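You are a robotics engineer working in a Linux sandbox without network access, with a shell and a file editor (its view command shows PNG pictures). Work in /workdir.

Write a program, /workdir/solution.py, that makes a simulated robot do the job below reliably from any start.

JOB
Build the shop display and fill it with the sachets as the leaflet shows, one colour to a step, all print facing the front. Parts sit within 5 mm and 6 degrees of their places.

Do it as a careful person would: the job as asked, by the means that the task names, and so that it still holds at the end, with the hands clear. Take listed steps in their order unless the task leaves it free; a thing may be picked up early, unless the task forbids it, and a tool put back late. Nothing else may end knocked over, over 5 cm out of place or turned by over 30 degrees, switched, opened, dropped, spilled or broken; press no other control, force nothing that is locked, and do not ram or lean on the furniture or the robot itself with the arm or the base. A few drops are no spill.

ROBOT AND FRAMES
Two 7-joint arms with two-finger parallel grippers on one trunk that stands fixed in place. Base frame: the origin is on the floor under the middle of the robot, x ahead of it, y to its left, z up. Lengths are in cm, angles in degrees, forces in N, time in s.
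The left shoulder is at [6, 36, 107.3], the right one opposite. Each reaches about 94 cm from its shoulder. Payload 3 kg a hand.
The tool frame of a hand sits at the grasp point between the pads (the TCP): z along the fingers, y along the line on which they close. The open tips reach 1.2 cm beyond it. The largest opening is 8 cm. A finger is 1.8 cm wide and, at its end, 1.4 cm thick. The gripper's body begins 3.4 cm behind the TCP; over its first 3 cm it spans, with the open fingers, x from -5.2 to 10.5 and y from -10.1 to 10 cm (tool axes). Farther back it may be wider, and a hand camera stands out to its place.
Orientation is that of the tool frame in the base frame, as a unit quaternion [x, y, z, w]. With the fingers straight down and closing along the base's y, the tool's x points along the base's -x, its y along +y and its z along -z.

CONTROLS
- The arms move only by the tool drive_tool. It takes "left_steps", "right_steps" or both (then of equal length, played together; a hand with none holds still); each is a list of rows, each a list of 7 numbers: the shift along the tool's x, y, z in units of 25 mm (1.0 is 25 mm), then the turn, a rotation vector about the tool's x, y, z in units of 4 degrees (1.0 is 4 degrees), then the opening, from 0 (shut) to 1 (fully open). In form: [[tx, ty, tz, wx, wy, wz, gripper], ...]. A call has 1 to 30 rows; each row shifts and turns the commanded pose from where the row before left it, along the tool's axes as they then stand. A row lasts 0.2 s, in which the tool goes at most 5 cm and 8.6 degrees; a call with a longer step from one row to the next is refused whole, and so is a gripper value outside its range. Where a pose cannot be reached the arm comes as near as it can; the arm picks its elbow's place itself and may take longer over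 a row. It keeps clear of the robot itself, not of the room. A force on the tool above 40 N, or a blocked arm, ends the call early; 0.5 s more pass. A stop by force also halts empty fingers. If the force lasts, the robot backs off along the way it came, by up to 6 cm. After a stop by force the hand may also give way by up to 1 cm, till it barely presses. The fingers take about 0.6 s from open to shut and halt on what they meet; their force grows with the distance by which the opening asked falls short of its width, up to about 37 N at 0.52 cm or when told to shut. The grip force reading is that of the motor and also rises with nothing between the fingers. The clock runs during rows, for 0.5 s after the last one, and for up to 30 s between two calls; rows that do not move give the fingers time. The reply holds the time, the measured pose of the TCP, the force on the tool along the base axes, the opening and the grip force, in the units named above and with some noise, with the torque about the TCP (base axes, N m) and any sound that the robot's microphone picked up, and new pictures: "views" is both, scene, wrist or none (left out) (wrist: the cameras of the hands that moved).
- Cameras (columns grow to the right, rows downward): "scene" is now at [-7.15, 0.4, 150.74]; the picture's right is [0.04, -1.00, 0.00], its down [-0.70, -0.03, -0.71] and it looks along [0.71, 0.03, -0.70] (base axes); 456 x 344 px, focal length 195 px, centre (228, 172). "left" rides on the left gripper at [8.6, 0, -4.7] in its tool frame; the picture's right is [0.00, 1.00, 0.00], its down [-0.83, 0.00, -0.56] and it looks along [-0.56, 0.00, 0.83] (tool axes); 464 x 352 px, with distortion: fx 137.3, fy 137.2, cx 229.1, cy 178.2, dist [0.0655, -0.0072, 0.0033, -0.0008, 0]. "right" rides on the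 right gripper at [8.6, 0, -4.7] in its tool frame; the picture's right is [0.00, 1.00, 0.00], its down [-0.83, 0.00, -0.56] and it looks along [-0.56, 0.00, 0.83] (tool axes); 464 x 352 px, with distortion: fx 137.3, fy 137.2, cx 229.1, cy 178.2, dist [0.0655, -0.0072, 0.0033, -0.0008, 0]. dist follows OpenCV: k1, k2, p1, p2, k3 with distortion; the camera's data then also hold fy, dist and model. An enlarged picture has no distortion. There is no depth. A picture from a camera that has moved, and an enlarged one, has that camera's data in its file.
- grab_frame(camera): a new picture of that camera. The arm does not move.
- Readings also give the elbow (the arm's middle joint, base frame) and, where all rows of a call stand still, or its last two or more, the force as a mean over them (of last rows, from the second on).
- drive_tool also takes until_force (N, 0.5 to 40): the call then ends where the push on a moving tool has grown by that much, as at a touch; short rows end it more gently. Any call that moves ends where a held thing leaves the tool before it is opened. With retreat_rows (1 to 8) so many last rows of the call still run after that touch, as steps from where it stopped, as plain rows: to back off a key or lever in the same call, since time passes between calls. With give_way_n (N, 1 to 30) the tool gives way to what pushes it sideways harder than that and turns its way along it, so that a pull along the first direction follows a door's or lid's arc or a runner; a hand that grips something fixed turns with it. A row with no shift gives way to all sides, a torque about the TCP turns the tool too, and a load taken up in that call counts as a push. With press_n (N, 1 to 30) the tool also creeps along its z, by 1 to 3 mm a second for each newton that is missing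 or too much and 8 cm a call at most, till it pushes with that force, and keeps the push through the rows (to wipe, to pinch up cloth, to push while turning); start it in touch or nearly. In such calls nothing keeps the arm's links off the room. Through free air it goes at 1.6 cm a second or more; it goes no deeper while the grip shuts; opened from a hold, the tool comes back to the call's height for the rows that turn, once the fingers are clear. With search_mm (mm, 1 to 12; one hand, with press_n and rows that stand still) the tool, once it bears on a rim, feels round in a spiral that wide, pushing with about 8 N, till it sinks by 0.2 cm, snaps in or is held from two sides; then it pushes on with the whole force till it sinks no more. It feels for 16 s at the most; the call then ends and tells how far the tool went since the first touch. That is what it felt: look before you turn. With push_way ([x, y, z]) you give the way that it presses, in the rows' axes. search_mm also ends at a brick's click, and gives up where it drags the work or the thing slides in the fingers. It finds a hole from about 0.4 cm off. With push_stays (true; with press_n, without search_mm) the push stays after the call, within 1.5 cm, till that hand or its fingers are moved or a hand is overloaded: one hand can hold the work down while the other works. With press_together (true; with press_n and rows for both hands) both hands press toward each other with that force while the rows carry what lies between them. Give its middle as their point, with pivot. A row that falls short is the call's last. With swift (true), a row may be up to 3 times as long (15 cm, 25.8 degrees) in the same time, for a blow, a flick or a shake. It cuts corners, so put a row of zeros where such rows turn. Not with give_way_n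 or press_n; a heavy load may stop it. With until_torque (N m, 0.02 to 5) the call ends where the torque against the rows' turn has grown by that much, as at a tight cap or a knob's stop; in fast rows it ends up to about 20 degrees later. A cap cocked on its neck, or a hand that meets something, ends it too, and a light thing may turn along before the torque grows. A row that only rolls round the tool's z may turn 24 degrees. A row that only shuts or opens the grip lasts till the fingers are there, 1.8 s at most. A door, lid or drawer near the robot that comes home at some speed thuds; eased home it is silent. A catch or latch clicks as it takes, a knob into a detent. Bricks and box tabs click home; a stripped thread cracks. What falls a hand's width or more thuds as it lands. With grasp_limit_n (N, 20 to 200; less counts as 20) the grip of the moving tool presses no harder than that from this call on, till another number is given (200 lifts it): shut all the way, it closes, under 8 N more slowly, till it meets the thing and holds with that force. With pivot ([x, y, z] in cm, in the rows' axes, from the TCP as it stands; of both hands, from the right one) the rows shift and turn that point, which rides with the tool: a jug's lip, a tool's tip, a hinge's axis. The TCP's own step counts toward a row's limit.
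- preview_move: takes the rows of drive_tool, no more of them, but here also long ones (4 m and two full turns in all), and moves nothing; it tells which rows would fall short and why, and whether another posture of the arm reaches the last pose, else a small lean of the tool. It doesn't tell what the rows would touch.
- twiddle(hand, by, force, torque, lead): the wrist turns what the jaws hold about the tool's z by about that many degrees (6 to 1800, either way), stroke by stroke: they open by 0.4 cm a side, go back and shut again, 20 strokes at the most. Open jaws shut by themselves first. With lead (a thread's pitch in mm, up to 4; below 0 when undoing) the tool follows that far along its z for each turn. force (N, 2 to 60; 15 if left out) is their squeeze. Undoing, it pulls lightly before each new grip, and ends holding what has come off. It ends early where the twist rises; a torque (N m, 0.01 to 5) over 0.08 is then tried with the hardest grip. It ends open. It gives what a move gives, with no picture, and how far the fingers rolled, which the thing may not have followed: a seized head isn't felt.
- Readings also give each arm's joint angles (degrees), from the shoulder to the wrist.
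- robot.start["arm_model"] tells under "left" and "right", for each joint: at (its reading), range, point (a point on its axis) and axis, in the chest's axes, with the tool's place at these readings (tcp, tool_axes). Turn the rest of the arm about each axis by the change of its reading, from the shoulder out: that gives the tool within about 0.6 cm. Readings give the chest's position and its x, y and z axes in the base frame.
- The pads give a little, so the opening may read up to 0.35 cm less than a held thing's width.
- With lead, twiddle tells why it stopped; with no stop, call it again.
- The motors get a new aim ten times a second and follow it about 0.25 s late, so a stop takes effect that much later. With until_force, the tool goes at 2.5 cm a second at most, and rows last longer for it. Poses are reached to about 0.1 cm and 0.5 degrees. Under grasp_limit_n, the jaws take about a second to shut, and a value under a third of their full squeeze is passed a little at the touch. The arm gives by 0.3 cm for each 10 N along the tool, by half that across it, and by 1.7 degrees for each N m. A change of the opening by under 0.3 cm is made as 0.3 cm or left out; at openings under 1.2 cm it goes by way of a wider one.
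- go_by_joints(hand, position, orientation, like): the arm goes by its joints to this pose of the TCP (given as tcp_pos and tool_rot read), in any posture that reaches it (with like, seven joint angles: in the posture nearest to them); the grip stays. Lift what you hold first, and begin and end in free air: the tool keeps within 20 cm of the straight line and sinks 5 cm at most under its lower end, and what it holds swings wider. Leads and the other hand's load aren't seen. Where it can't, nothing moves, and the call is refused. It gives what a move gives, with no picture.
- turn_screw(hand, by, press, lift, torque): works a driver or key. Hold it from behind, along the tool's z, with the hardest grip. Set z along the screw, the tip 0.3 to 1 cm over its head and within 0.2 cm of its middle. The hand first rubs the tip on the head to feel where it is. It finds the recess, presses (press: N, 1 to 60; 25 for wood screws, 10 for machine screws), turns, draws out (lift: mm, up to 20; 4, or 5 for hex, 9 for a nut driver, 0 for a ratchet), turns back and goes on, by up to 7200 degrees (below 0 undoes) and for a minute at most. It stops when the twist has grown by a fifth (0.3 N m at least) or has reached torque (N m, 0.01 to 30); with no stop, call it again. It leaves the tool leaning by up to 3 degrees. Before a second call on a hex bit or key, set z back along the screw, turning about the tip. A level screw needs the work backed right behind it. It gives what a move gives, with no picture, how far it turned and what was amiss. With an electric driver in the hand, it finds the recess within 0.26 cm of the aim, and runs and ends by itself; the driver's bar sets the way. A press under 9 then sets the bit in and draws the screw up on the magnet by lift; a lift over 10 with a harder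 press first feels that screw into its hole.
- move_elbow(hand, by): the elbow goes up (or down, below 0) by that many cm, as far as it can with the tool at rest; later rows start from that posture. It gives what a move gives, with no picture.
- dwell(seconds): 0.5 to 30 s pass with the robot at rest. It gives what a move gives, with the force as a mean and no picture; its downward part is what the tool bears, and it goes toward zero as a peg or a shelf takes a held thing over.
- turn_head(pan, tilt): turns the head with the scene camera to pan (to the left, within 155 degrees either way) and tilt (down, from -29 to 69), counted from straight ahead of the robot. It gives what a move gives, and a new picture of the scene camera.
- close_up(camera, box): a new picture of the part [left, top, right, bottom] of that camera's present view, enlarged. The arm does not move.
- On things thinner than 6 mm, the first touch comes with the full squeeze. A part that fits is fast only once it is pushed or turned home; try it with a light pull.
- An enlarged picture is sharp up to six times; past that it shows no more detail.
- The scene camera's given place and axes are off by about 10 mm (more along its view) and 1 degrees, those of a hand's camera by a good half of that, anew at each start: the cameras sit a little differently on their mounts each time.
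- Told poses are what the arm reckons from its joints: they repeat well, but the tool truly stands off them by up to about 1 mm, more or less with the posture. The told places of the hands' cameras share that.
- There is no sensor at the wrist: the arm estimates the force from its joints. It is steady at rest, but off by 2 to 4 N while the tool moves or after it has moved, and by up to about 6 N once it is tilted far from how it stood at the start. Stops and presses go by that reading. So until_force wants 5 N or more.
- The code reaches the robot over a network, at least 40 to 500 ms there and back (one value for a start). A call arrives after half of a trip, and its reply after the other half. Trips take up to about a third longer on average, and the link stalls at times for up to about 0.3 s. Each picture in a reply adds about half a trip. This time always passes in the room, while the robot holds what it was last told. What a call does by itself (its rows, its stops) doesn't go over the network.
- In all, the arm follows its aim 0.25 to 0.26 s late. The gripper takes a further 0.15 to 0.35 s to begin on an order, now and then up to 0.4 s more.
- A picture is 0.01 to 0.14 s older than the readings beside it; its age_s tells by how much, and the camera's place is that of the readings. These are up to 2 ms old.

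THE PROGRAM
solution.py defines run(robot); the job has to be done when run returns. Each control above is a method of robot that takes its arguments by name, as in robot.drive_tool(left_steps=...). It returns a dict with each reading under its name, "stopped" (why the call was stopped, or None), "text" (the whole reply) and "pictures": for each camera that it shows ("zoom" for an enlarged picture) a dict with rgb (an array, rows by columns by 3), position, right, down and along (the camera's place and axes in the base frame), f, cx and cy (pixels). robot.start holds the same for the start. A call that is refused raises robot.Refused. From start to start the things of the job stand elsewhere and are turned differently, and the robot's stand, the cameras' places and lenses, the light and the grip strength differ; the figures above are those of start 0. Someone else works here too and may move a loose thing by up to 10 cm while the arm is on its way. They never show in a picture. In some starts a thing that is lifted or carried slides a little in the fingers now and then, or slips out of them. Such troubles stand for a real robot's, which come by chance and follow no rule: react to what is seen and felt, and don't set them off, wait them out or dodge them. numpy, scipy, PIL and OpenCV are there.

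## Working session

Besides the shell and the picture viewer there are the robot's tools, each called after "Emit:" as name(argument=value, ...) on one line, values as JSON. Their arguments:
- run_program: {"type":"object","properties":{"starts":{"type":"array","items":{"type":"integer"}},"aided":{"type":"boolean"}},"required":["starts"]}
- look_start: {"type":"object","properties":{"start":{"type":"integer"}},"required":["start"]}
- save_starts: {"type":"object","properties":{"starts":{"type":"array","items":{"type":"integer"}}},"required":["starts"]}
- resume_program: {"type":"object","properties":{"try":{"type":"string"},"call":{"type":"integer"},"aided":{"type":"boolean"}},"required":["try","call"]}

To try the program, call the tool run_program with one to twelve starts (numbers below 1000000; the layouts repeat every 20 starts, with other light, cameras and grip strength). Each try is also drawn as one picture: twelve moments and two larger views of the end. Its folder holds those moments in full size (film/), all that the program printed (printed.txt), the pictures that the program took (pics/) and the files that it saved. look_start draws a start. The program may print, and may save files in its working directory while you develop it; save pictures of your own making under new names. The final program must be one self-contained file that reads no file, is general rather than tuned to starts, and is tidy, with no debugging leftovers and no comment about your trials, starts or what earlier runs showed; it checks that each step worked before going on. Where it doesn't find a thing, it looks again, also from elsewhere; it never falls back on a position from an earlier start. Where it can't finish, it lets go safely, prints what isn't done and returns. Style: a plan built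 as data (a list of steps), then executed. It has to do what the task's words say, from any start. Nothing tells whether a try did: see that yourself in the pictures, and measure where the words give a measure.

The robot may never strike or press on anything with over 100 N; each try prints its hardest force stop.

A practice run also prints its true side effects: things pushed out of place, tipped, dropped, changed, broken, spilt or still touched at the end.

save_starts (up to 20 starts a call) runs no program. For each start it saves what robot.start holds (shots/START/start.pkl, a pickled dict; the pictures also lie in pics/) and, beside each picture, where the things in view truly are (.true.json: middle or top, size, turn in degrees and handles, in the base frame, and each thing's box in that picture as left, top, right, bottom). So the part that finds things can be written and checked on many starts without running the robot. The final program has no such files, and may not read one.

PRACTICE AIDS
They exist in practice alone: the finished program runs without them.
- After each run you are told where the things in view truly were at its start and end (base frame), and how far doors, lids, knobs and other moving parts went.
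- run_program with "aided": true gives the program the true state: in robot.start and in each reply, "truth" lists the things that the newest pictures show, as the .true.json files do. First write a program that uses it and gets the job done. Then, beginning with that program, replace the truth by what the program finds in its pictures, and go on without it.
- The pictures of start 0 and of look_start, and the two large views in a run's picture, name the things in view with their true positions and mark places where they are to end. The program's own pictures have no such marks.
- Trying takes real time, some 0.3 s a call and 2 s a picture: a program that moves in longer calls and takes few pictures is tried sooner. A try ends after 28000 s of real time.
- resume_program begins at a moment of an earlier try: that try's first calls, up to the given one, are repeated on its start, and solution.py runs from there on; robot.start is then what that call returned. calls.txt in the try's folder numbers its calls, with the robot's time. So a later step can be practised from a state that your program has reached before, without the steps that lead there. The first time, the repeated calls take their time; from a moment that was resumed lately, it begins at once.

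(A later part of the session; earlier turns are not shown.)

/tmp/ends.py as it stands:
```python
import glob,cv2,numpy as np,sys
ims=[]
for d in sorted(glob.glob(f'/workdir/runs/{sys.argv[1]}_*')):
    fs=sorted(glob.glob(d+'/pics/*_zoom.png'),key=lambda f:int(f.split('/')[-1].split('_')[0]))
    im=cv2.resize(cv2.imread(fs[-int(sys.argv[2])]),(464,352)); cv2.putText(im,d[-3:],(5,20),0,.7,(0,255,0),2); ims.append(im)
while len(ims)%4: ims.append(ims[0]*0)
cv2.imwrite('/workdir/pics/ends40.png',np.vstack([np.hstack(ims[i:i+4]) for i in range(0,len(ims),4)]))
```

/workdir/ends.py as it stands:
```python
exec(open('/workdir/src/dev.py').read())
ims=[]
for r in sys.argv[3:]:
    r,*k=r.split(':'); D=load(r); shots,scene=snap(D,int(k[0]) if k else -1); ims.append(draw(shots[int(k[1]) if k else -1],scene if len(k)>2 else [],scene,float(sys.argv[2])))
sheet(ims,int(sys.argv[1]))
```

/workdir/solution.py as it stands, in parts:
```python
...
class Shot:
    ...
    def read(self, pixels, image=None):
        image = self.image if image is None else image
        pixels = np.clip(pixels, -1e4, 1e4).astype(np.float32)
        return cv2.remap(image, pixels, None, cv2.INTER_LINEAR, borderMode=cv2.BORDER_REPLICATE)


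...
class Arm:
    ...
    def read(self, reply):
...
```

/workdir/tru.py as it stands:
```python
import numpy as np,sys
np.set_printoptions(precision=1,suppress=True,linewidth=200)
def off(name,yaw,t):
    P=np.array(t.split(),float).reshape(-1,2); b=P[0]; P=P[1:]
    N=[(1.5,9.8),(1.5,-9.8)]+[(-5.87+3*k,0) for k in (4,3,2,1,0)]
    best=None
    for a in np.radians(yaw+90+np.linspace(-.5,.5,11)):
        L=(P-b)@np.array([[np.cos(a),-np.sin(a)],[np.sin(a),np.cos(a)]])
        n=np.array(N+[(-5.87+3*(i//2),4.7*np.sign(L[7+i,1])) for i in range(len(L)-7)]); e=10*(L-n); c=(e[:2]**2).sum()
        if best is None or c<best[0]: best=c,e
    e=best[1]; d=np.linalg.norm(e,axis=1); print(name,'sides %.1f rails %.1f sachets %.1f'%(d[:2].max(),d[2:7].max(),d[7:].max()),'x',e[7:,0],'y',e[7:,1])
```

View /workdir/pics/ends40.png

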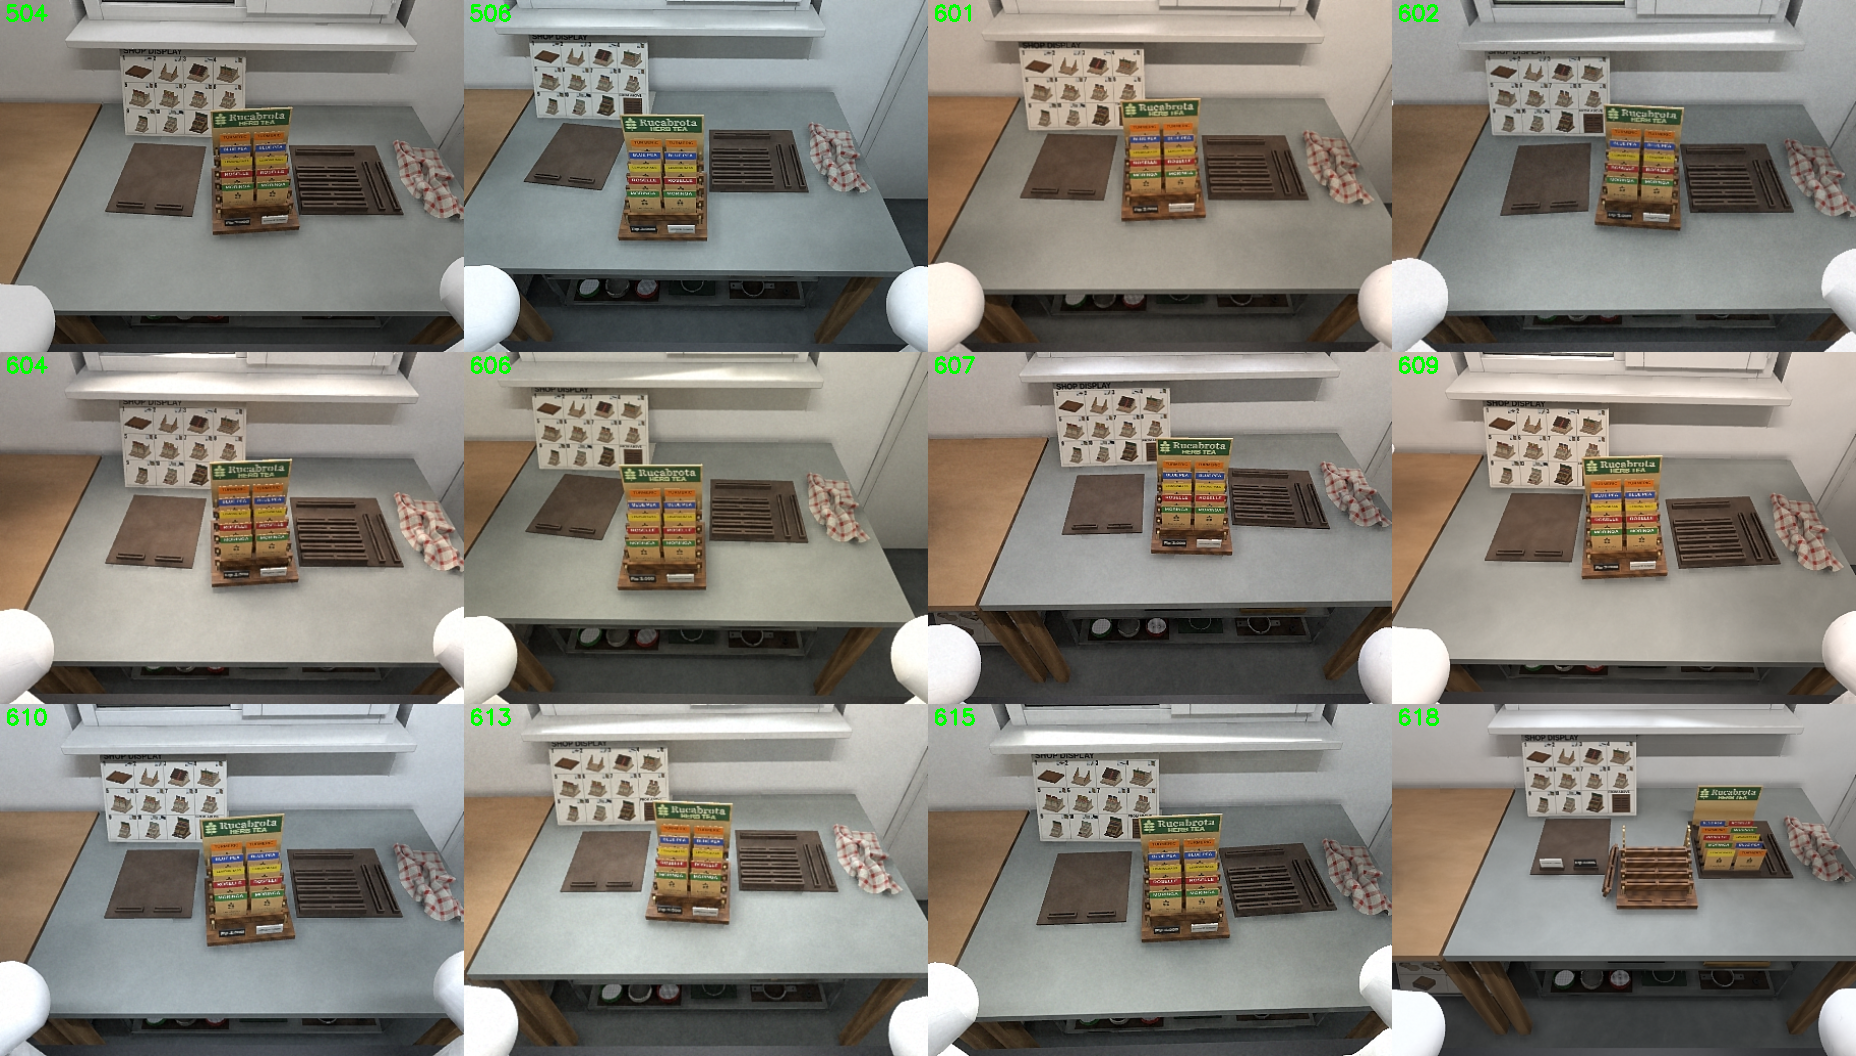

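Emit:
run_program(starts=[618,700,703,704,705,706,708,711,714,716,717,718])

```text
start 618: the program ran to its end; ended at 1585 s after 757 calls; force stops 0; side effects: none; picture: runs/048_start618/film.png
truly, at the start (base frame, cm): display base middle [80.9, -6.5, 73.0], turned -90.0 degrees; stepped side middle [76.3, -45.3, 79.0], turned -90.0 degrees; stepped side middle [76.3, -49.7, 79.0], turned -90.0 degrees; pocket rail middle [84.9, 30.2, 74.0], turned 0.0 degrees; pocket rail middle [84.9, 25.2, 74.0], turned 0.0 degrees; pocket rail middle [85.0, 20.2, 74.0], turned 0.0 degrees; pocket rail middle [85.0, 15.2, 74.0], turned 0.0 degrees; pocket rail middle [85.0, 10.2, 74.0], turned 0.0 degrees; moringa sachet middle [78.3, -36.4, 77.8], turned -90.0 degrees; moringa sachet middle [71.1, -27.0, 77.8], turned -90.0 degrees; roselle sachet middle [81.9, -36.4, 77.8], turned -90.0 degrees; roselle sachet middle [74.7, -27.0, 77.8], turned -90.0 degrees; lemongrass sachet middle [67.5, -27.0, 77.8], turned -90.0 degrees; lemongrass sachet middle [74.7, -36.4, 77.8], turned -90.0 degrees; blue pea sachet middle [71.1, -36.4, 77.8], turned -90.0 degrees; blue pea sachet middle [81.9, -27.0, 77.8], turned -90.0 degrees
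truly, at the end (base frame, cm): display base middle [65.4, -7.4, 73.0], turned -90.0 degrees; stepped side middle [67.0, 2.5, 79.0], turned -90.0 degrees; stepped side middle [66.9, -17.2, 79.0], turned -90.0 degrees; pocket rail middle [71.6, -7.5, 82.4], turned 90.0 degrees; pocket rail middle [68.6, -7.5, 80.8], turned 90.0 degrees; pocket rail middle [65.6, -7.5, 79.2], turned 90.0 degrees; pocket rail middle [62.6, -7.4, 77.6], turned 90.0 degrees; pocket rail middle [59.6, -7.4, 76.0], turned 90.0 degrees; moringa sachet middle [59.8, -12.1, 80.4], turned -90.0 degrees; moringa sachet middle [59.8, -2.8, 80.4], turned -90.0 degrees; roselle sachet middle [62.7, -12.1, 82.0], turned -90.0 degrees; roselle sachet middle [62.8, -2.7, 82.0], turned -90.0 degrees; lemongrass sachet middle [65.8, -2.7, 83.6], turned -90.0 degrees; lemongrass sachet middle [65.7, -12.1, 83.6], turned -90.0 degrees; blue pea sachet middle [68.8, -12.3, 85.2], turned -90.0 degrees; blue pea sachet middle [68.8, -2.7, 85.2], turned -90.0 degrees
Setback: the side does not hang in the hand as it should.
The parts sit within 3.0 mm and 3.4 degrees of their places.
The display is built and filled.

start 700: the program ran to its end; ended at 1545 s after 741 calls; force stops 0; side effects: none; picture: runs/048_start700/film.png
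truly, at the start (base frame, cm): display base middle [73.6, 2.8, 73.0], turned -90.0 degrees; stepped side middle [71.7, -35.2, 79.0], turned -91.0 degrees; stepped side middle [71.6, -39.6, 79.0], turned -91.0 degrees; pocket rail middle [78.0, 40.7, 74.0], turned 0.0 degrees; pocket rail middle [77.9, 35.7, 74.0], turned 0.0 degrees; pocket rail middle [77.9, 30.7, 74.0], turned 0.0 degrees; pocket rail middle [77.9, 25.7, 74.0], turned 0.0 degrees; pocket rail middle [77.8, 20.7, 74.0], turned 0.0 degrees; moringa sachet middle [73.9, -26.3, 77.8], turned -91.0 degrees; moringa sachet middle [66.8, -16.8, 77.8], turned -91.0 degrees; roselle sachet middle [77.5, -26.4, 77.8], turned -91.0 degrees; roselle sachet middle [70.4, -16.9, 77.8], turned -91.0 degrees; lemongrass sachet middle [63.2, -16.8, 77.8], turned -91.0 degrees; lemongrass sachet middle [70.3, -26.3, 77.8], turned -91.0 degrees; blue pea sachet middle [66.7, -26.2, 77.8], turned -91.0 degrees; blue pea sachet middle [77.6, -17.0, 77.8], turned -91.0 degrees
truly, at the end (base frame, cm): display base middle [60.9, 2.5, 73.0], turned -90.0 degrees; stepped side middle [62.4, 12.3, 79.0], turned -90.0 degrees; stepped side middle [62.4, -7.3, 79.0], turned -90.0 degrees; pocket rail middle [67.0, 2.4, 82.4], turned 90.0 degrees; pocket rail middle [64.1, 2.4, 80.8], turned 90.0 degrees; pocket rail middle [61.1, 2.4, 79.2], turned -90.0 degrees; pocket rail middle [58.0, 2.4, 77.6], turned -90.0 degrees; pocket rail middle [55.0, 2.6, 76.0], turned -90.0 degrees; moringa sachet middle [55.2, -2.0, 80.4], turned -90.0 degrees; moringa sachet middle [55.2, 7.2, 80.4], turned -90.0 degrees; roselle sachet middle [58.2, -2.3, 82.0], turned -90.0 degrees; roselle sachet middle [58.2, 7.1, 82.0], turned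 -90.0 degrees; lemongrass sachet middle [61.2, 7.1, 83.6], turned -90.0 degrees; lemongrass sachet middle [61.3, -2.3, 83.6], turned -90.0 degrees; blue pea sachet middle [64.2, -2.2, 85.2], turned -90.0 degrees; blue pea sachet middle [64.2, 7.2, 85.2], turned -90.0 degrees
The parts sit within 2.7 mm and 3.1 degrees of their places.
The display is built and filled.

start 703: the program ran to its end; ended at 1482 s after 773 calls; force stops 0; side effects: none; picture: runs/048_start703/film.png
truly, at the start (base frame, cm): display base middle [72.8, 3.4, 73.0], turned -89.0 degrees; stepped side middle [65.8, -35.1, 79.0], turned -93.0 degrees; stepped side middle [65.6, -39.5, 79.0], turned -93.0 degrees; pocket rail middle [73.3, 41.0, 74.0], turned 0.0 degrees; pocket rail middle [73.3, 36.0, 74.0], turned 0.0 degrees; pocket rail middle [73.3, 31.0, 74.0], turned 0.0 degrees; pocket rail middle [73.3, 26.0, 74.0], turned 0.0 degrees; pocket rail middle [73.3, 21.0, 74.0], turned 0.0 degrees; moringa sachet middle [68.2, -26.3, 77.8], turned -93.0 degrees; moringa sachet middle [61.4, -16.6, 77.8], turned -93.0 degrees; roselle sachet middle [71.8, -26.4, 77.8], turned -93.0 degrees; roselle sachet middle [65.0, -16.7, 77.8], turned -93.0 degrees; lemongrass sachet middle [57.8, -16.4, 77.8], turned -93.0 degrees; lemongrass sachet middle [64.6, -26.1, 77.8], turned -93.0 degrees; blue pea sachet middle [61.0, -25.9, 77.8], turned -93.0 degrees; blue pea sachet middle [72.2, -17.0, 77.8], turned -93.0 degrees
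truly, at the end (base frame, cm): display base middle [60.1, 2.8, 73.0], turned -89.0 degrees; stepped side middle [61.5, 12.7, 79.0], turned -89.0 degrees; stepped side middle [61.8, -7.0, 79.0], turned -89.0 degrees; pocket rail middle [66.3, 3.1, 82.4], turned -89.0 degrees; pocket rail middle [63.3, 3.0, 80.8], turned -89.0 degrees; pocket rail middle [60.3, 2.8, 79.2], turned -89.0 degrees; pocket rail middle [57.3, 2.7, 77.6], turned -89.0 degrees; pocket rail middle [54.3, 2.6, 76.0], turned -89.0 degrees; moringa sachet middle [54.5, -2.0, 80.4], turned -89.0 degrees; moringa sachet middle [54.3, 7.4, 80.4], turned -89.0 degrees; roselle sachet middle [57.6, -2.1, 82.0], turned -89.0 degrees; roselle sachet middle [57.4, 7.5, 82.0], turned -89.0 degrees; lemongrass sachet middle [60.4, 7.5, 83.6], turned -89.0 degrees; lemongrass sachet middle [60.5, -1.9, 83.6], turned -89.0 degrees; blue pea sachet middle [63.6, -1.8, 85.2], turned -89.0 degrees; blue pea sachet middle [63.4, 7.8, 85.2], turned -89.0 degrees
Setback: the white tag slipped out of the fingers.
The parts sit within 3.3 mm and 3.3 degrees of their places.
The display is built and filled.

start 704: the program ran to its end; ended at 1259 s after 731 calls; force stops 0; side effects: none; picture: runs/048_start704/film.png
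truly, at the start (base frame, cm): display base middle [64.6, -2.1, 73.0], turned -85.0 degrees; stepped side middle [61.3, -40.3, 79.0], turned -90.0 degrees; stepped side middle [61.3, -44.7, 79.0], turned -90.0 degrees; pocket rail middle [68.4, 35.3, 74.0], turned -4.0 degrees; pocket rail middle [68.1, 30.3, 74.0], turned -4.0 degrees; pocket rail middle [67.8, 25.3, 74.0], turned -4.0 degrees; pocket rail middle [67.5, 20.3, 74.0], turned -4.0 degrees; pocket rail middle [67.2, 15.3, 74.0], turned -4.0 degrees; moringa sachet middle [63.3, -31.4, 77.8], turned -90.0 degrees; moringa sachet middle [56.1, -22.0, 77.8], turned -90.0 degrees; roselle sachet middle [66.9, -31.4, 77.8], turned -90.0 degrees; roselle sachet middle [59.7, -22.0, 77.8], turned -90.0 degrees; lemongrass sachet middle [52.5, -22.0, 77.8], turned -90.0 degrees; lemongrass sachet middle [59.7, -31.4, 77.8], turned -90.0 degrees; blue pea sachet middle [56.1, -31.4, 77.8], turned -90.0 degrees; blue pea sachet middle [66.9, -22.0, 77.8], turned -90.0 degrees
truly, at the end (base frame, cm): display base middle [56.1, -2.9, 73.0], turned -85.0 degrees; stepped side middle [56.8, 7.1, 79.0], turned -85.0 degrees; stepped side middle [58.4, -12.6, 79.0], turned -85.0 degrees; pocket rail middle [62.3, -2.6, 82.4], turned -85.0 degrees; pocket rail middle [59.3, -2.8, 80.8], turned -85.0 degrees; pocket rail middle [56.4, -3.0, 79.2], turned -85.0 degrees; pocket rail middle [53.4, -3.2, 77.6], turned -85.0 degrees; pocket rail middle [50.4, -3.4, 76.0], turned -85.0 degrees; moringa sachet middle [51.0, -8.2, 80.4], turned -85.0 degrees; moringa sachet middle [50.2, 1.2, 80.4], turned -85.0 degrees; roselle sachet middle [53.9, -7.9, 82.0], turned -85.0 degrees; roselle sachet middle [53.2, 1.5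, 82.0], turned -85.0 degrees; lemongrass sachet middle [56.2, 1.7, 83.6], turned -85.0 degrees; lemongrass sachet middle [56.9, -7.7, 83.6], turned -85.0 degrees; blue pea sachet middle [59.9, -7.5, 85.2], turned -85.0 degrees; blue pea sachet middle [59.1, 1.8, 85.2], turned -85.0 degrees
Setback: the rail was not caught by the fingers.
The parts sit within 3.4 mm and 3.9 degrees of their places.
The display is built and filled.

start 705: the program ran to its end; ended at 1338 s after 787 calls; force stops 0; side effects: none; picture: runs/048_start705/film.png
truly, at the start (base frame, cm): display base middle [65.3, 7.8, 73.0], turned -91.0 degrees; stepped side middle [61.9, -31.2, 79.0], turned -87.0 degrees; stepped side middle [62.1, -35.6, 79.0], turned -87.0 degrees; pocket rail middle [69.0, 46.0, 74.0], turned -3.0 degrees; pocket rail middle [68.7, 41.0, 74.0], turned -3.0 degrees; pocket rail middle [68.4, 36.0, 74.0], turned -3.0 degrees; pocket rail middle [68.2, 31.0, 74.0], turned -3.0 degrees; pocket rail middle [68.0, 24.4, 74.0], turned 175.0 degrees; moringa sachet middle [63.4, -22.2, 77.8], turned -87.0 degrees; moringa sachet middle [55.7, -13.2, 77.8], turned -87.0 degrees; roselle sachet middle [67.0, -22.0, 77.8], turned -87.0 degrees; roselle sachet middle [59.3, -13.0, 77.8], turned -87.0 degrees; lemongrass sachet middle [52.1, -13.4, 77.8], turned -87.0 degrees; lemongrass sachet middle [59.8, -22.4, 77.8], turned -87.0 degrees; blue pea sachet middle [56.2, -22.6, 77.8], turned -87.0 degrees; blue pea sachet middle [66.4, -12.6, 77.8], turned -87.0 degrees
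truly, at the end (base frame, cm): display base middle [56.9, 7.2, 73.0], turned -91.0 degrees; stepped side middle [58.5, 17.0, 79.0], turned -91.0 degrees; stepped side middle [58.3, -2.6, 79.0], turned -91.0 degrees; pocket rail middle [63.1, 7.1, 82.4], turned -91.0 degrees; pocket rail middle [60.1, 7.1, 80.8], turned -91.0 degrees; pocket rail middle [57.1, 7.1, 79.2], turned -91.0 degrees; pocket rail middle [54.1, 7.2, 77.6], turned -91.0 degrees; pocket rail middle [51.1, 7.3, 76.0], turned 89.0 degrees; moringa sachet middle [51.2, 2.7, 80.4], turned -91.0 degrees; moringa sachet middle [51.4, 12.0, 80.4], turned -91.0 degrees; roselle sachet middle [53.8, 2.5, 82.0], turned -91.0 degrees; roselle sachet middle [53.8, 12.0, 82.0], turned -91.0 degrees; lemongrass sachet middle [57.4, 11.9, 83.6], turned -91.0 degrees; lemongrass sachet middle [57.2, 2.5, 83.6], turned -91.0 degrees; blue pea sachet middle [60.2, 2.4, 85.2], turned -91.0 degrees; blue pea sachet middle [60.4, 11.9, 85.2], turned -91.0 degrees
Setback: the rail slipped out of the fingers.
Setback: the white tag slipped out of the fingers.
Setback: the white tag slipped out of the fingers.
The parts sit within 2.5 mm and 3.2 degrees of their places.
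The display is built and filled.

start 706: the program ran to its end; ended at 1443 s after 776 calls; force stops 0; side effects: none; picture: runs/048_start706/film.png
truly, at the start (base frame, cm): display base middle [75.5, 12.1, 73.0], turned -89.0 degrees; stepped side middle [70.3, -25.3, 79.0], turned -90.0 degrees; stepped side middle [70.3, -29.7, 79.0], turned -90.0 degrees; pocket rail middle [79.5, 51.1, 74.0], turned -7.0 degrees; pocket rail middle [78.8, 46.1, 74.0], turned -7.0 degrees; pocket rail middle [78.2, 41.2, 74.0], turned -7.0 degrees; pocket rail middle [77.6, 36.2, 74.0], turned -7.0 degrees; pocket rail middle [76.9, 31.3, 74.0], turned -7.0 degrees; moringa sachet middle [72.3, -16.4, 77.8], turned -90.0 degrees; moringa sachet middle [65.1, -7.0, 77.8], turned -90.0 degrees; roselle sachet middle [75.9, -16.4, 77.8], turned -90.0 degrees; roselle sachet middle [68.7, -7.0, 77.8], turned -90.0 degrees; lemongrass sachet middle [61.5, -7.0, 77.8], turned -90.0 degrees; lemongrass sachet middle [68.7, -16.4, 77.8], turned -90.0 degrees; blue pea sachet middle [65.1, -16.4, 77.8], turned -90.0 degrees; blue pea sachet middle [75.9, -7.0, 77.8], turned -90.0 degrees
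truly, at the end (base frame, cm): display base middle [53.6, 12.0, 73.0], turned -90.0 degrees; stepped side middle [55.1, 21.8, 79.0], turned -90.0 degrees; stepped side middle [55.2, 2.2, 79.0], turned -90.0 degrees; pocket rail middle [59.8, 12.0, 82.4], turned -90.0 degrees; pocket rail middle [56.8, 12.0, 80.8], turned -90.0 degrees; pocket rail middle [53.8, 11.9, 79.2], turned -90.0 degrees; pocket rail middle [50.8, 11.9, 77.6], turned -90.0 degrees; pocket rail middle [47.8, 11.9, 76.0], turned -90.0 degrees; moringa sachet middle [48.0, 7.2, 80.4], turned -90.0 degrees; moringa sachet middle [47.9, 16.6, 80.4], turned -90.0 degrees; roselle sachet middle [51.0, 7.4, 82.0], turned -90.0 degrees; roselle sachet middle [51.0, 16.6, 82.0], turned -90.0 degrees; lemongrass sachet middle [54.0, 16.5, 83.6], turned -90.0 degrees; lemongrass sachet middle [54.0, 7.1, 83.6], turned -90.0 degrees; blue pea sachet middle [57.0, 7.4, 85.2], turned -90.0 degrees; blue pea sachet middle [57.0, 16.7, 85.2], turned -90.0 degrees
Setback: the side does not hang in the hand as it should.
The parts sit within 3.1 mm and 3.0 degrees of their places.
The display is built and filled.

start 708: the program ran to its end; ended at 1411 s after 665 calls; force stops 1, the hardest at 40 N; side effects: none; picture: runs/048_start708/film.png
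truly, at the start (base frame, cm): display base middle [65.9, 3.5, 73.0], turned -90.0 degrees; stepped side middle [61.3, -35.3, 79.0], turned -90.0 degrees; stepped side middle [61.3, -39.7, 79.0], turned -90.0 degrees; pocket rail middle [63.0, 43.9, 73.9], turned 9.0 degrees; pocket rail middle [65.6, 36.0, 74.0], turned 5.0 degrees; pocket rail middle [66.0, 31.0, 74.0], turned 5.0 degrees; pocket rail middle [66.4, 26.1, 74.0], turned 5.0 degrees; pocket rail middle [66.8, 21.1, 74.0], turned 5.0 degrees; moringa sachet middle [63.3, -26.4, 77.8], turned -90.0 degrees; moringa sachet middle [56.1, -17.0, 77.8], turned -90.0 degrees; roselle sachet middle [66.9, -26.4, 77.8], turned -90.0 degrees; roselle sachet middle [59.7, -17.0, 77.8], turned -90.0 degrees; lemongrass sachet middle [52.5, -17.0, 77.8], turned -90.0 degrees; lemongrass sachet middle [59.7, -26.4, 77.8], turned -90.0 degrees; blue pea sachet middle [56.1, -26.4, 77.8], turned -90.0 degrees; blue pea sachet middle [66.9, -17.0, 77.8], turned -90.0 degrees
truly, at the end (base frame, cm): display base middle [55.2, 3.1, 73.0], turned -90.0 degrees; stepped side middle [56.7, 12.9, 79.0], turned -90.0 degrees; stepped side middle [56.7, -6.7, 79.0], turned -90.0 degrees; pocket rail middle [61.4, 3.2, 82.4], turned 90.0 degrees; pocket rail middle [58.4, 3.0, 80.8], turned 90.0 degrees; pocket rail middle [55.4, 3.0, 79.2], turned 90.0 degrees; pocket rail middle [52.3, 3.0, 77.6], turned 90.0 degrees; pocket rail middle [49.4, 3.0, 76.0], turned 90.0 degrees; moringa sachet middle [49.6, -1.6, 80.4], turned -90.0 degrees; moringa sachet middle [49.6, 7.7, 80.4], turned -90.0 degrees; roselle sachet middle [52.1, -1.7, 82.0], turned -90.0 degrees; roselle sachet middle [52.1, 7.8, 82.0], turned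 -90.0 degrees; lemongrass sachet middle [55.1, 7.8, 83.6], turned -90.0 degrees; lemongrass sachet middle [55.1, -1.6, 83.6], turned -90.0 degrees; blue pea sachet middle [58.1, -1.7, 85.2], turned -90.0 degrees; blue pea sachet middle [58.1, 7.7, 85.2], turned -90.0 degrees
The parts sit within 3.0 mm and 3.5 degrees of their places.
The display is built and filled.

start 711: the program ran to its end; ended at 1329 s after 740 calls; force stops 0; side effects: none; picture: runs/048_start711/film.png
truly, at the start (base frame, cm): display base middle [71.9, 8.0, 73.0], turned -91.0 degrees; stepped side middle [66.3, -30.3, 79.0], turned -90.0 degrees; stepped side middle [66.3, -34.7, 79.0], turned -90.0 degrees; pocket rail middle [70.5, 44.9, 74.0], turned 174.0 degrees; pocket rail middle [73.0, 40.3, 74.0], turned -3.0 degrees; pocket rail middle [72.7, 35.3, 74.0], turned -3.0 degrees; pocket rail middle [72.5, 30.4, 74.0], turned -3.0 degrees; pocket rail middle [72.2, 25.4, 74.0], turned -3.0 degrees; moringa sachet middle [68.3, -21.4, 77.8], turned -90.0 degrees; moringa sachet middle [61.1, -12.0, 77.8], turned -90.0 degrees; roselle sachet middle [71.9, -21.4, 77.8], turned -90.0 degrees; roselle sachet middle [64.7, -12.0, 77.8], turned -90.0 degrees; lemongrass sachet middle [57.5, -12.0, 77.8], turned -90.0 degrees; lemongrass sachet middle [64.7, -21.4, 77.8], turned -90.0 degrees; blue pea sachet middle [61.1, -21.4, 77.8], turned -90.0 degrees; blue pea sachet middle [71.9, -12.0, 77.8], turned -90.0 degrees
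truly, at the end (base frame, cm): display base middle [57.7, 7.7, 73.0], turned -91.0 degrees; stepped side middle [59.3, 17.6, 79.0], turned -91.0 degrees; stepped side middle [59.0, -2.2, 79.0], turned -91.0 degrees; pocket rail middle [63.8, 7.7, 82.4], turned 89.0 degrees; pocket rail middle [60.8, 7.7, 80.8], turned -91.0 degrees; pocket rail middle [57.8, 7.8, 79.2], turned -91.0 degrees; pocket rail middle [54.8, 7.7, 77.6], turned -91.0 degrees; pocket rail middle [51.8, 7.8, 76.0], turned -91.0 degrees; moringa sachet middle [51.9, 3.3, 80.5], turned -91.0 degrees; moringa sachet middle [52.0, 12.6, 80.5], turned -91.0 degrees; roselle sachet middle [54.9, 3.0, 82.0], turned -91.0 degrees; roselle sachet middle [55.0, 12.5, 82.1], turned -91.0 degrees; lemongrass sachet middle [58.1, 12.6, 83.7], turned -91.0 degrees; lemongrass sachet middle [57.9, 3.2, 83.6], turned -91.0 degrees; blue pea sachet middle [60.4, 3.1, 85.2], turned -91.0 degrees; blue pea sachet middle [60.5, 12.5, 85.2], turned -91.0 degrees
The parts sit within 2.7 mm and 3.4 degrees of their places.
The display is built and filled.

start 714: the program ran to its end; ended at 1320 s after 744 calls; force stops 0; side effects: none; picture: runs/048_start714/film.png
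truly, at the start (base frame, cm): display base middle [68.6, 8.1, 73.0], turned -96.0 degrees; stepped side middle [65.3, -30.4, 79.0], turned -91.0 degrees; stepped side middle [65.2, -34.8, 79.0], turned -91.0 degrees; pocket rail middle [72.8, 45.2, 74.0], turned -1.0 degrees; pocket rail middle [72.7, 40.2, 74.0], turned -1.0 degrees; pocket rail middle [72.7, 35.2, 74.0], turned -1.0 degrees; pocket rail middle [69.9, 29.5, 74.0], turned -4.0 degrees; pocket rail middle [72.6, 25.2, 74.0], turned -1.0 degrees; moringa sachet middle [67.5, -21.6, 77.8], turned -91.0 degrees; moringa sachet middle [60.5, -12.0, 77.8], turned -91.0 degrees; roselle sachet middle [71.1, -21.7, 77.8], turned -91.0 degrees; roselle sachet middle [64.1, -12.1, 77.8], turned -91.0 degrees; lemongrass sachet middle [56.9, -11.9, 77.8], turned -91.0 degrees; lemongrass sachet middle [63.9, -21.5, 77.8], turned -91.0 degrees; blue pea sachet middle [60.3, -21.4, 77.8], turned -91.0 degrees; blue pea sachet middle [71.3, -12.3, 77.8], turned -91.0 degrees
truly, at the end (base frame, cm): display base middle [58.2, 7.9, 73.0], turned -96.0 degrees; stepped side middle [60.7, 17.5, 79.0], turned -96.0 degrees; stepped side middle [58.8, -2.0, 79.0], turned -96.0 degrees; pocket rail middle [64.4, 7.4, 82.4], turned 84.0 degrees; pocket rail middle [61.4, 7.7, 80.8], turned 84.0 degrees; pocket rail middle [58.4, 7.9, 79.2], turned 84.0 degrees; pocket rail middle [55.5, 8.2, 77.6], turned 84.0 degrees; pocket rail middle [52.5, 8.5, 76.0], turned 84.0 degrees; moringa sachet middle [52.2, 3.9, 80.4], turned -96.0 degrees; moringa sachet middle [53.1, 13.3, 80.4], turned -96.0 degrees; roselle sachet middle [55.2, 3.6, 82.0], turned -96.0 degrees; roselle sachet middle [56.1, 13.0, 82.0], turned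 -96.0 degrees; lemongrass sachet middle [59.1, 12.7, 83.6], turned -96.0 degrees; lemongrass sachet middle [58.2, 3.3, 83.6], turned -96.0 degrees; blue pea sachet middle [60.7, 3.1, 85.2], turned -96.0 degrees; blue pea sachet middle [61.7, 12.5, 85.2], turned -96.0 degrees
The parts sit within 3.1 mm and 3.6 degrees of their places.
The display is built and filled.

start 716: the program ran to its end; ended at 1344 s after 750 calls; force stops 0; side effects: none; picture: runs/048_start716/film.png
truly, at the start (base frame, cm): display base middle [80.3, -1.5, 73.0], turned -92.0 degrees; stepped side middle [76.3, -40.3, 79.0], turned -90.0 degrees; stepped side middle [76.3, -44.7, 79.0], turned -90.0 degrees; pocket rail middle [81.7, 36.4, 74.0], turned 0.0 degrees; pocket rail middle [81.7, 31.4, 74.0], turned 0.0 degrees; pocket rail middle [81.6, 26.4, 74.0], turned 0.0 degrees; pocket rail middle [81.6, 21.4, 74.0], turned 0.0 degrees; pocket rail middle [81.6, 16.4, 74.0], turned 0.0 degrees; moringa sachet middle [78.3, -31.4, 77.8], turned -90.0 degrees; moringa sachet middle [71.1, -22.0, 77.8], turned -90.0 degrees; roselle sachet middle [81.9, -31.4, 77.8], turned -90.0 degrees; roselle sachet middle [74.7, -22.0, 77.8], turned -90.0 degrees; lemongrass sachet middle [67.5, -22.0, 77.8], turned -90.0 degrees; lemongrass sachet middle [74.7, -31.4, 77.8], turned -90.0 degrees; blue pea sachet middle [71.1, -31.4, 77.8], turned -90.0 degrees; blue pea sachet middle [81.9, -22.0, 77.8], turned -90.0 degrees
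truly, at the end (base frame, cm): display base middle [63.3, -2.1, 73.0], turned -92.0 degrees; stepped side middle [65.1, 7.7, 79.0], turned -92.0 degrees; stepped side middle [64.4, -11.9, 79.0], turned -92.0 degrees; pocket rail middle [69.4, -2.3, 82.4], turned 88.0 degrees; pocket rail middle [66.4, -2.2, 80.8], turned 88.0 degrees; pocket rail middle [63.4, -2.0, 79.2], turned 88.0 degrees; pocket rail middle [60.4, -2.0, 77.6], turned 88.0 degrees; pocket rail middle [57.4, -1.9, 76.0], turned 88.0 degrees; moringa sachet middle [57.4, -6.6, 80.4], turned -92.0 degrees; moringa sachet middle [57.8, 2.9, 80.4], turned -92.0 degrees; roselle sachet middle [60.4, -6.7, 82.0], turned -92.0 degrees; roselle sachet middle [60.7, 2.8, 82.0], turned -92.0 degrees; lemongrass sachet middle [63.8, 2.7, 83.6], turned -92.0 degrees; lemongrass sachet middle [63.4, -6.6, 83.6], turned -92.0 degrees; blue pea sachet middle [66.4, -6.9, 85.2], turned -92.0 degrees; blue pea sachet middle [66.7, 2.5, 85.2], turned -92.0 degrees
The parts sit within 2.3 mm and 2.7 degrees of their places.
The display is built and filled.

start 717: the program ran to its end; ended at 1597 s after 784 calls; force stops 0; side effects: none; picture: runs/048_start717/film.png
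truly, at the start (base frame, cm): display base middle [70.0, 8.8, 73.0], turned -88.0 degrees; stepped side middle [66.3, -30.3, 79.0], turned -90.0 degrees; stepped side middle [66.3, -34.7, 79.0], turned -90.0 degrees; pocket rail middle [59.4, 49.9, 73.7], turned 177.0 degrees; pocket rail middle [75.0, 40.9, 74.0], turned -1.0 degrees; pocket rail middle [74.9, 35.9, 74.0], turned -1.0 degrees; pocket rail middle [74.8, 30.9, 74.0], turned -1.0 degrees; pocket rail middle [74.8, 25.9, 74.0], turned -1.0 degrees; moringa sachet middle [68.3, -21.4, 77.8], turned -90.0 degrees; moringa sachet middle [61.1, -12.0, 77.8], turned -90.0 degrees; roselle sachet middle [71.9, -21.4, 77.8], turned -90.0 degrees; roselle sachet middle [64.7, -12.0, 77.8], turned -90.0 degrees; lemongrass sachet middle [57.5, -12.0, 77.8], turned -90.0 degrees; lemongrass sachet middle [64.7, -21.4, 77.8], turned -90.0 degrees; blue pea sachet middle [61.1, -21.4, 77.8], turned -90.0 degrees; blue pea sachet middle [71.9, -12.0, 77.8], turned -90.0 degrees
truly, at the end (base frame, cm): display base middle [56.7, 8.0, 73.0], turned -87.0 degrees; stepped side middle [57.7, 17.9, 79.0], turned -87.0 degrees; stepped side middle [58.7, -1.8, 79.0], turned -87.0 degrees; pocket rail middle [62.9, 8.3, 82.4], turned 93.0 degrees; pocket rail middle [59.9, 8.0, 80.8], turned -87.0 degrees; pocket rail middle [56.9, 8.0, 79.2], turned -87.0 degrees; pocket rail middle [53.9, 7.7, 77.6], turned -87.0 degrees; pocket rail middle [50.9, 7.6, 76.0], turned -87.0 degrees; moringa sachet middle [51.4, 3.0, 80.4], turned -87.0 degrees; moringa sachet middle [50.9, 12.3, 80.4], turned -87.0 degrees; roselle sachet middle [54.3, 2.9, 82.0], turned -87.0 degrees; roselle sachet middle [53.9, 12.5, 82.0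], turned -87.0 degrees; lemongrass sachet middle [56.8, 12.7, 83.6], turned -87.0 degrees; lemongrass sachet middle [57.3, 3.3, 83.6], turned -87.0 degrees; blue pea sachet middle [60.3, 3.3, 85.2], turned -87.0 degrees; blue pea sachet middle [59.8, 12.7, 85.2], turned -87.0 degrees
Setback: the rail was not caught by the fingers.
The parts sit within 3.3 mm and 3.9 degrees of their places.
The display is built and filled.

start 718: the program ran to its end; ended at 1355 s after 790 calls; force stops 0; side effects: none; picture: runs/048_start718/film.png
truly, at the start (base frame, cm): display base middle [80.9, -6.5, 73.0], turned -90.0 degrees; stepped side middle [76.3, -45.3, 79.0], turned -90.0 degrees; stepped side middle [76.3, -49.7, 79.0], turned -90.0 degrees; pocket rail middle [84.9, 30.3, 74.0], turned 0.0 degrees; pocket rail middle [84.9, 25.3, 74.0], turned 0.0 degrees; pocket rail middle [84.9, 20.3, 74.0], turned 0.0 degrees; pocket rail middle [85.0, 15.3, 74.0], turned 0.0 degrees; pocket rail middle [85.0, 10.3, 74.0], turned 0.0 degrees; moringa sachet middle [78.3, -36.4, 77.8], turned -90.0 degrees; moringa sachet middle [71.1, -27.0, 77.8], turned -90.0 degrees; roselle sachet middle [81.9, -36.4, 77.8], turned -90.0 degrees; roselle sachet middle [74.7, -27.0, 77.8], turned -90.0 degrees; lemongrass sachet middle [67.5, -27.0, 77.8], turned -90.0 degrees; lemongrass sachet middle [74.7, -36.4, 77.8], turned -90.0 degrees; blue pea sachet middle [71.1, -36.4, 77.8], turned -90.0 degrees; blue pea sachet middle [81.9, -27.0, 77.8], turned -90.0 degrees
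truly, at the end (base frame, cm): display base middle [65.4, -6.9, 73.0], turned -90.0 degrees; stepped side middle [66.9, 2.9, 79.0], turned -90.0 degrees; stepped side middle [66.8, -16.7, 79.0], turned -90.0 degrees; pocket rail middle [71.5, -7.0, 82.4], turned 90.0 degrees; pocket rail middle [68.5, -7.0, 80.8], turned 90.0 degrees; pocket rail middle [65.5, -7.0, 79.2], turned 90.0 degrees; pocket rail middle [62.5, -7.0, 77.6], turned 90.0 degrees; pocket rail middle [59.5, -7.0, 76.0], turned 90.0 degrees; moringa sachet middle [59.7, -11.6, 80.4], turned -90.0 degrees; moringa sachet middle [59.7, -2.1, 80.4], turned -90.0 degrees; roselle sachet middle [62.7, -11.5, 82.0], turned -90.0 degrees; roselle sachet middle [62.8, -2.2, 82.0], turned -90.0 degrees; lemongrass sachet middle [65.7, -2.2, 83.6], turned -90.0 degrees; lemongrass sachet middle [65.7, -11.7, 83.6], turned -90.0 degrees; blue pea sachet middle [68.7, -11.8, 85.2], turned -90.0 degrees; blue pea sachet middle [68.7, -2.3, 85.2], turned -90.0 degrees
The parts sit within 3.0 mm and 3.0 degrees of their places.
The display is built and filled.
```

```bash
cd /workdir && cat > /tmp/t48.py <<'E'
src=open('/workdir/tru.py').read().replace("'x',e[7:,0],'y',e[7:,1])",")"); exec(src)
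off('618',-90,'65.4 -7.4 67.0 2.5 66.9 -17.2 71.6 -7.5 68.6 -7.5 65.6 -7.5 62.6 -7.4 59.6 -7.4 59.8 -12.1 59.8 -2.8 62.7 -12.1 62.8 -2.7 65.8 -2.7 65.7 -12.1 68.8 -12.3 68.8 -2.7')
off('700',-90,'60.9 2.5 62.4 12.3 62.4 -7.3 67.0 2.4 64.1 2.4 61.1 2.4 58.0 2.4 55.0 2.6 55.2 -2.0 55.2 7.2 58.2 -2.3 58.2 7.1 61.2 7.1 61.3 -2.3 64.2 -2.2 64.2 7.2')
off('703',-89,'60.1 2.8 61.5 12.7 61.8 -7.0 66.3 3.1 63.3 3.0 60.3 2.8 57.3 2.7 54.3 2.6 54.5 -2.0 54.3 7.4 57.6 -2.1 57.4 7.5 60.4 7.5 60.5 -1.9 63.6 -1.8 63.4 7.8')
off('704',-85,'56.1 -2.9 56.8 7.1 58.4 -12.6 62.3 -2.6 59.3 -2.8 56.4 -3.0 53.4 -3.2 50.4 -3.4 51.0 -8.2 50.2 1.2 53.9 -7.9 53.2 1.5 56.2 1.7 56.9 -7.7 59.9 -7.5 59.1 1.8')
off('705',-91,'56.9 7.2 58.5 17.0 58.3 -2.6 63.1 7.1 60.1 7.1 57.1 7.1 54.1 7.2 51.1 7.3 51.2 2.7 51.4 12.0 53.8 2.5 53.8 12.0 57.4 11.9 57.2 2.5 60.2 2.4 60.4 11.9')
off('706',-90,'53.6 12.0 55.1 21.8 55.2 2.2 59.8 12.0 56.8 12.0 53.8 11.9 50.8 11.9 47.8 11.9 48.0 7.2 47.9 16.6 51.0 7.4 51.0 16.6 54.0 16.5 54.0 7.1 57.0 7.4 57.0 16.7')
off('708',-90,'55.2 3.1 56.7 12.9 56.7 -6.7 61.4 3.2 58.4 3.0 55.4 3.0 52.3 3.0 49.4 3.0 49.6 -1.6 49.6 7.7 52.1 -1.7 52.1 7.8 55.1 7.8 55.1 -1.6 58.1 -1.7 58.1 7.7')
off('711',-91,'57.7 7.7 59.3 17.6 59.0 -2.2 63.8 7.7 60.8 7.7 57.8 7.8 54.8 7.7 51.8 7.8 51.9 3.3 52.0 12.6 54.9 3.0 55.0 12.5 58.1 12.6 57.9 3.2 60.4 3.1 60.5 12.5')
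off('714',-96,'58.2 7.9 60.7 17.5 58.8 -2.0 64.4 7.4 61.4 7.7 58.4 7.9 55.5 8.2 52.5 8.5 52.2 3.9 53.1 13.3 55.2 3.6 56.1 13.0 59.1 12.7 58.2 3.3 60.7 3.1 61.7 12.5')
off('716',-92,'63.3 -2.1 65.1 7.7 64.4 -11.9 69.4 -2.3 66.4 -2.2 63.4 -2.0 60.4 -2.0 57.4 -1.9 57.4 -6.6 57.8 2.9 60.4 -6.7 60.7 2.8 63.8 2.7 63.4 -6.6 66.4 -6.9 66.7 2.5')
off('717',-87,'56.7 8.0 57.7 17.9 58.7 -1.8 62.9 8.3 59.9 8.0 56.9 8.0 53.9 7.7 50.9 7.6 51.4 3.0 50.9 12.3 54.3 2.9 53.9 12.5 56.8 12.7 57.3 3.3 60.3 3.3 59.8 12.7')
off('718',-90,'65.4 -6.9 66.9 2.9 66.8 -16.7 71.5 -7.0 68.5 -7.0 65.5 -7.0 62.5 -7.0 59.5 -7.0 59.7 -11.6 59.7 -2.1 62.7 -11.5 62.8 -2.2 65.7 -2.2 65.7 -11.7 68.7 -11.8 68.7 -2.3')
E
python3 /tmp/t48.py; python3 /tmp/ends.py 048 1; awk 'NF>4' runs/048_start708/calls.txt | cut -c1-220 | grep -iv "as much as was asked" | head; cmp solution.py /tmp/solution_048.py && cmp solution.py runs/048_start708/solution.py && echo same
```

```text
618 sides 1.2 rails 1.2 sachets 3.4
700 sides 0.0 rails 1.2 sachets 2.9
703 sides 0.9 rails 2.2 sachets 3.5
704 sides 1.1 rails 2.2 sachets 3.9
705 sides 0.2 rails 1.2 sachets 3.2
706 sides 0.5 rails 1.2 sachets 3.6
708 sides 0.0 rails 1.2 sachets 2.9
711 sides 1.3 rails 1.1 sachets 4.2
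714 sides 0.6 rails 1.6 sachets 3.4
716 sides 0.7 rails 1.1 sachets 2.4
717 sides 0.9 rails 1.7 sachets 3.5
718 sides 0.5 rails 1.3 sachets 2.7
same
```

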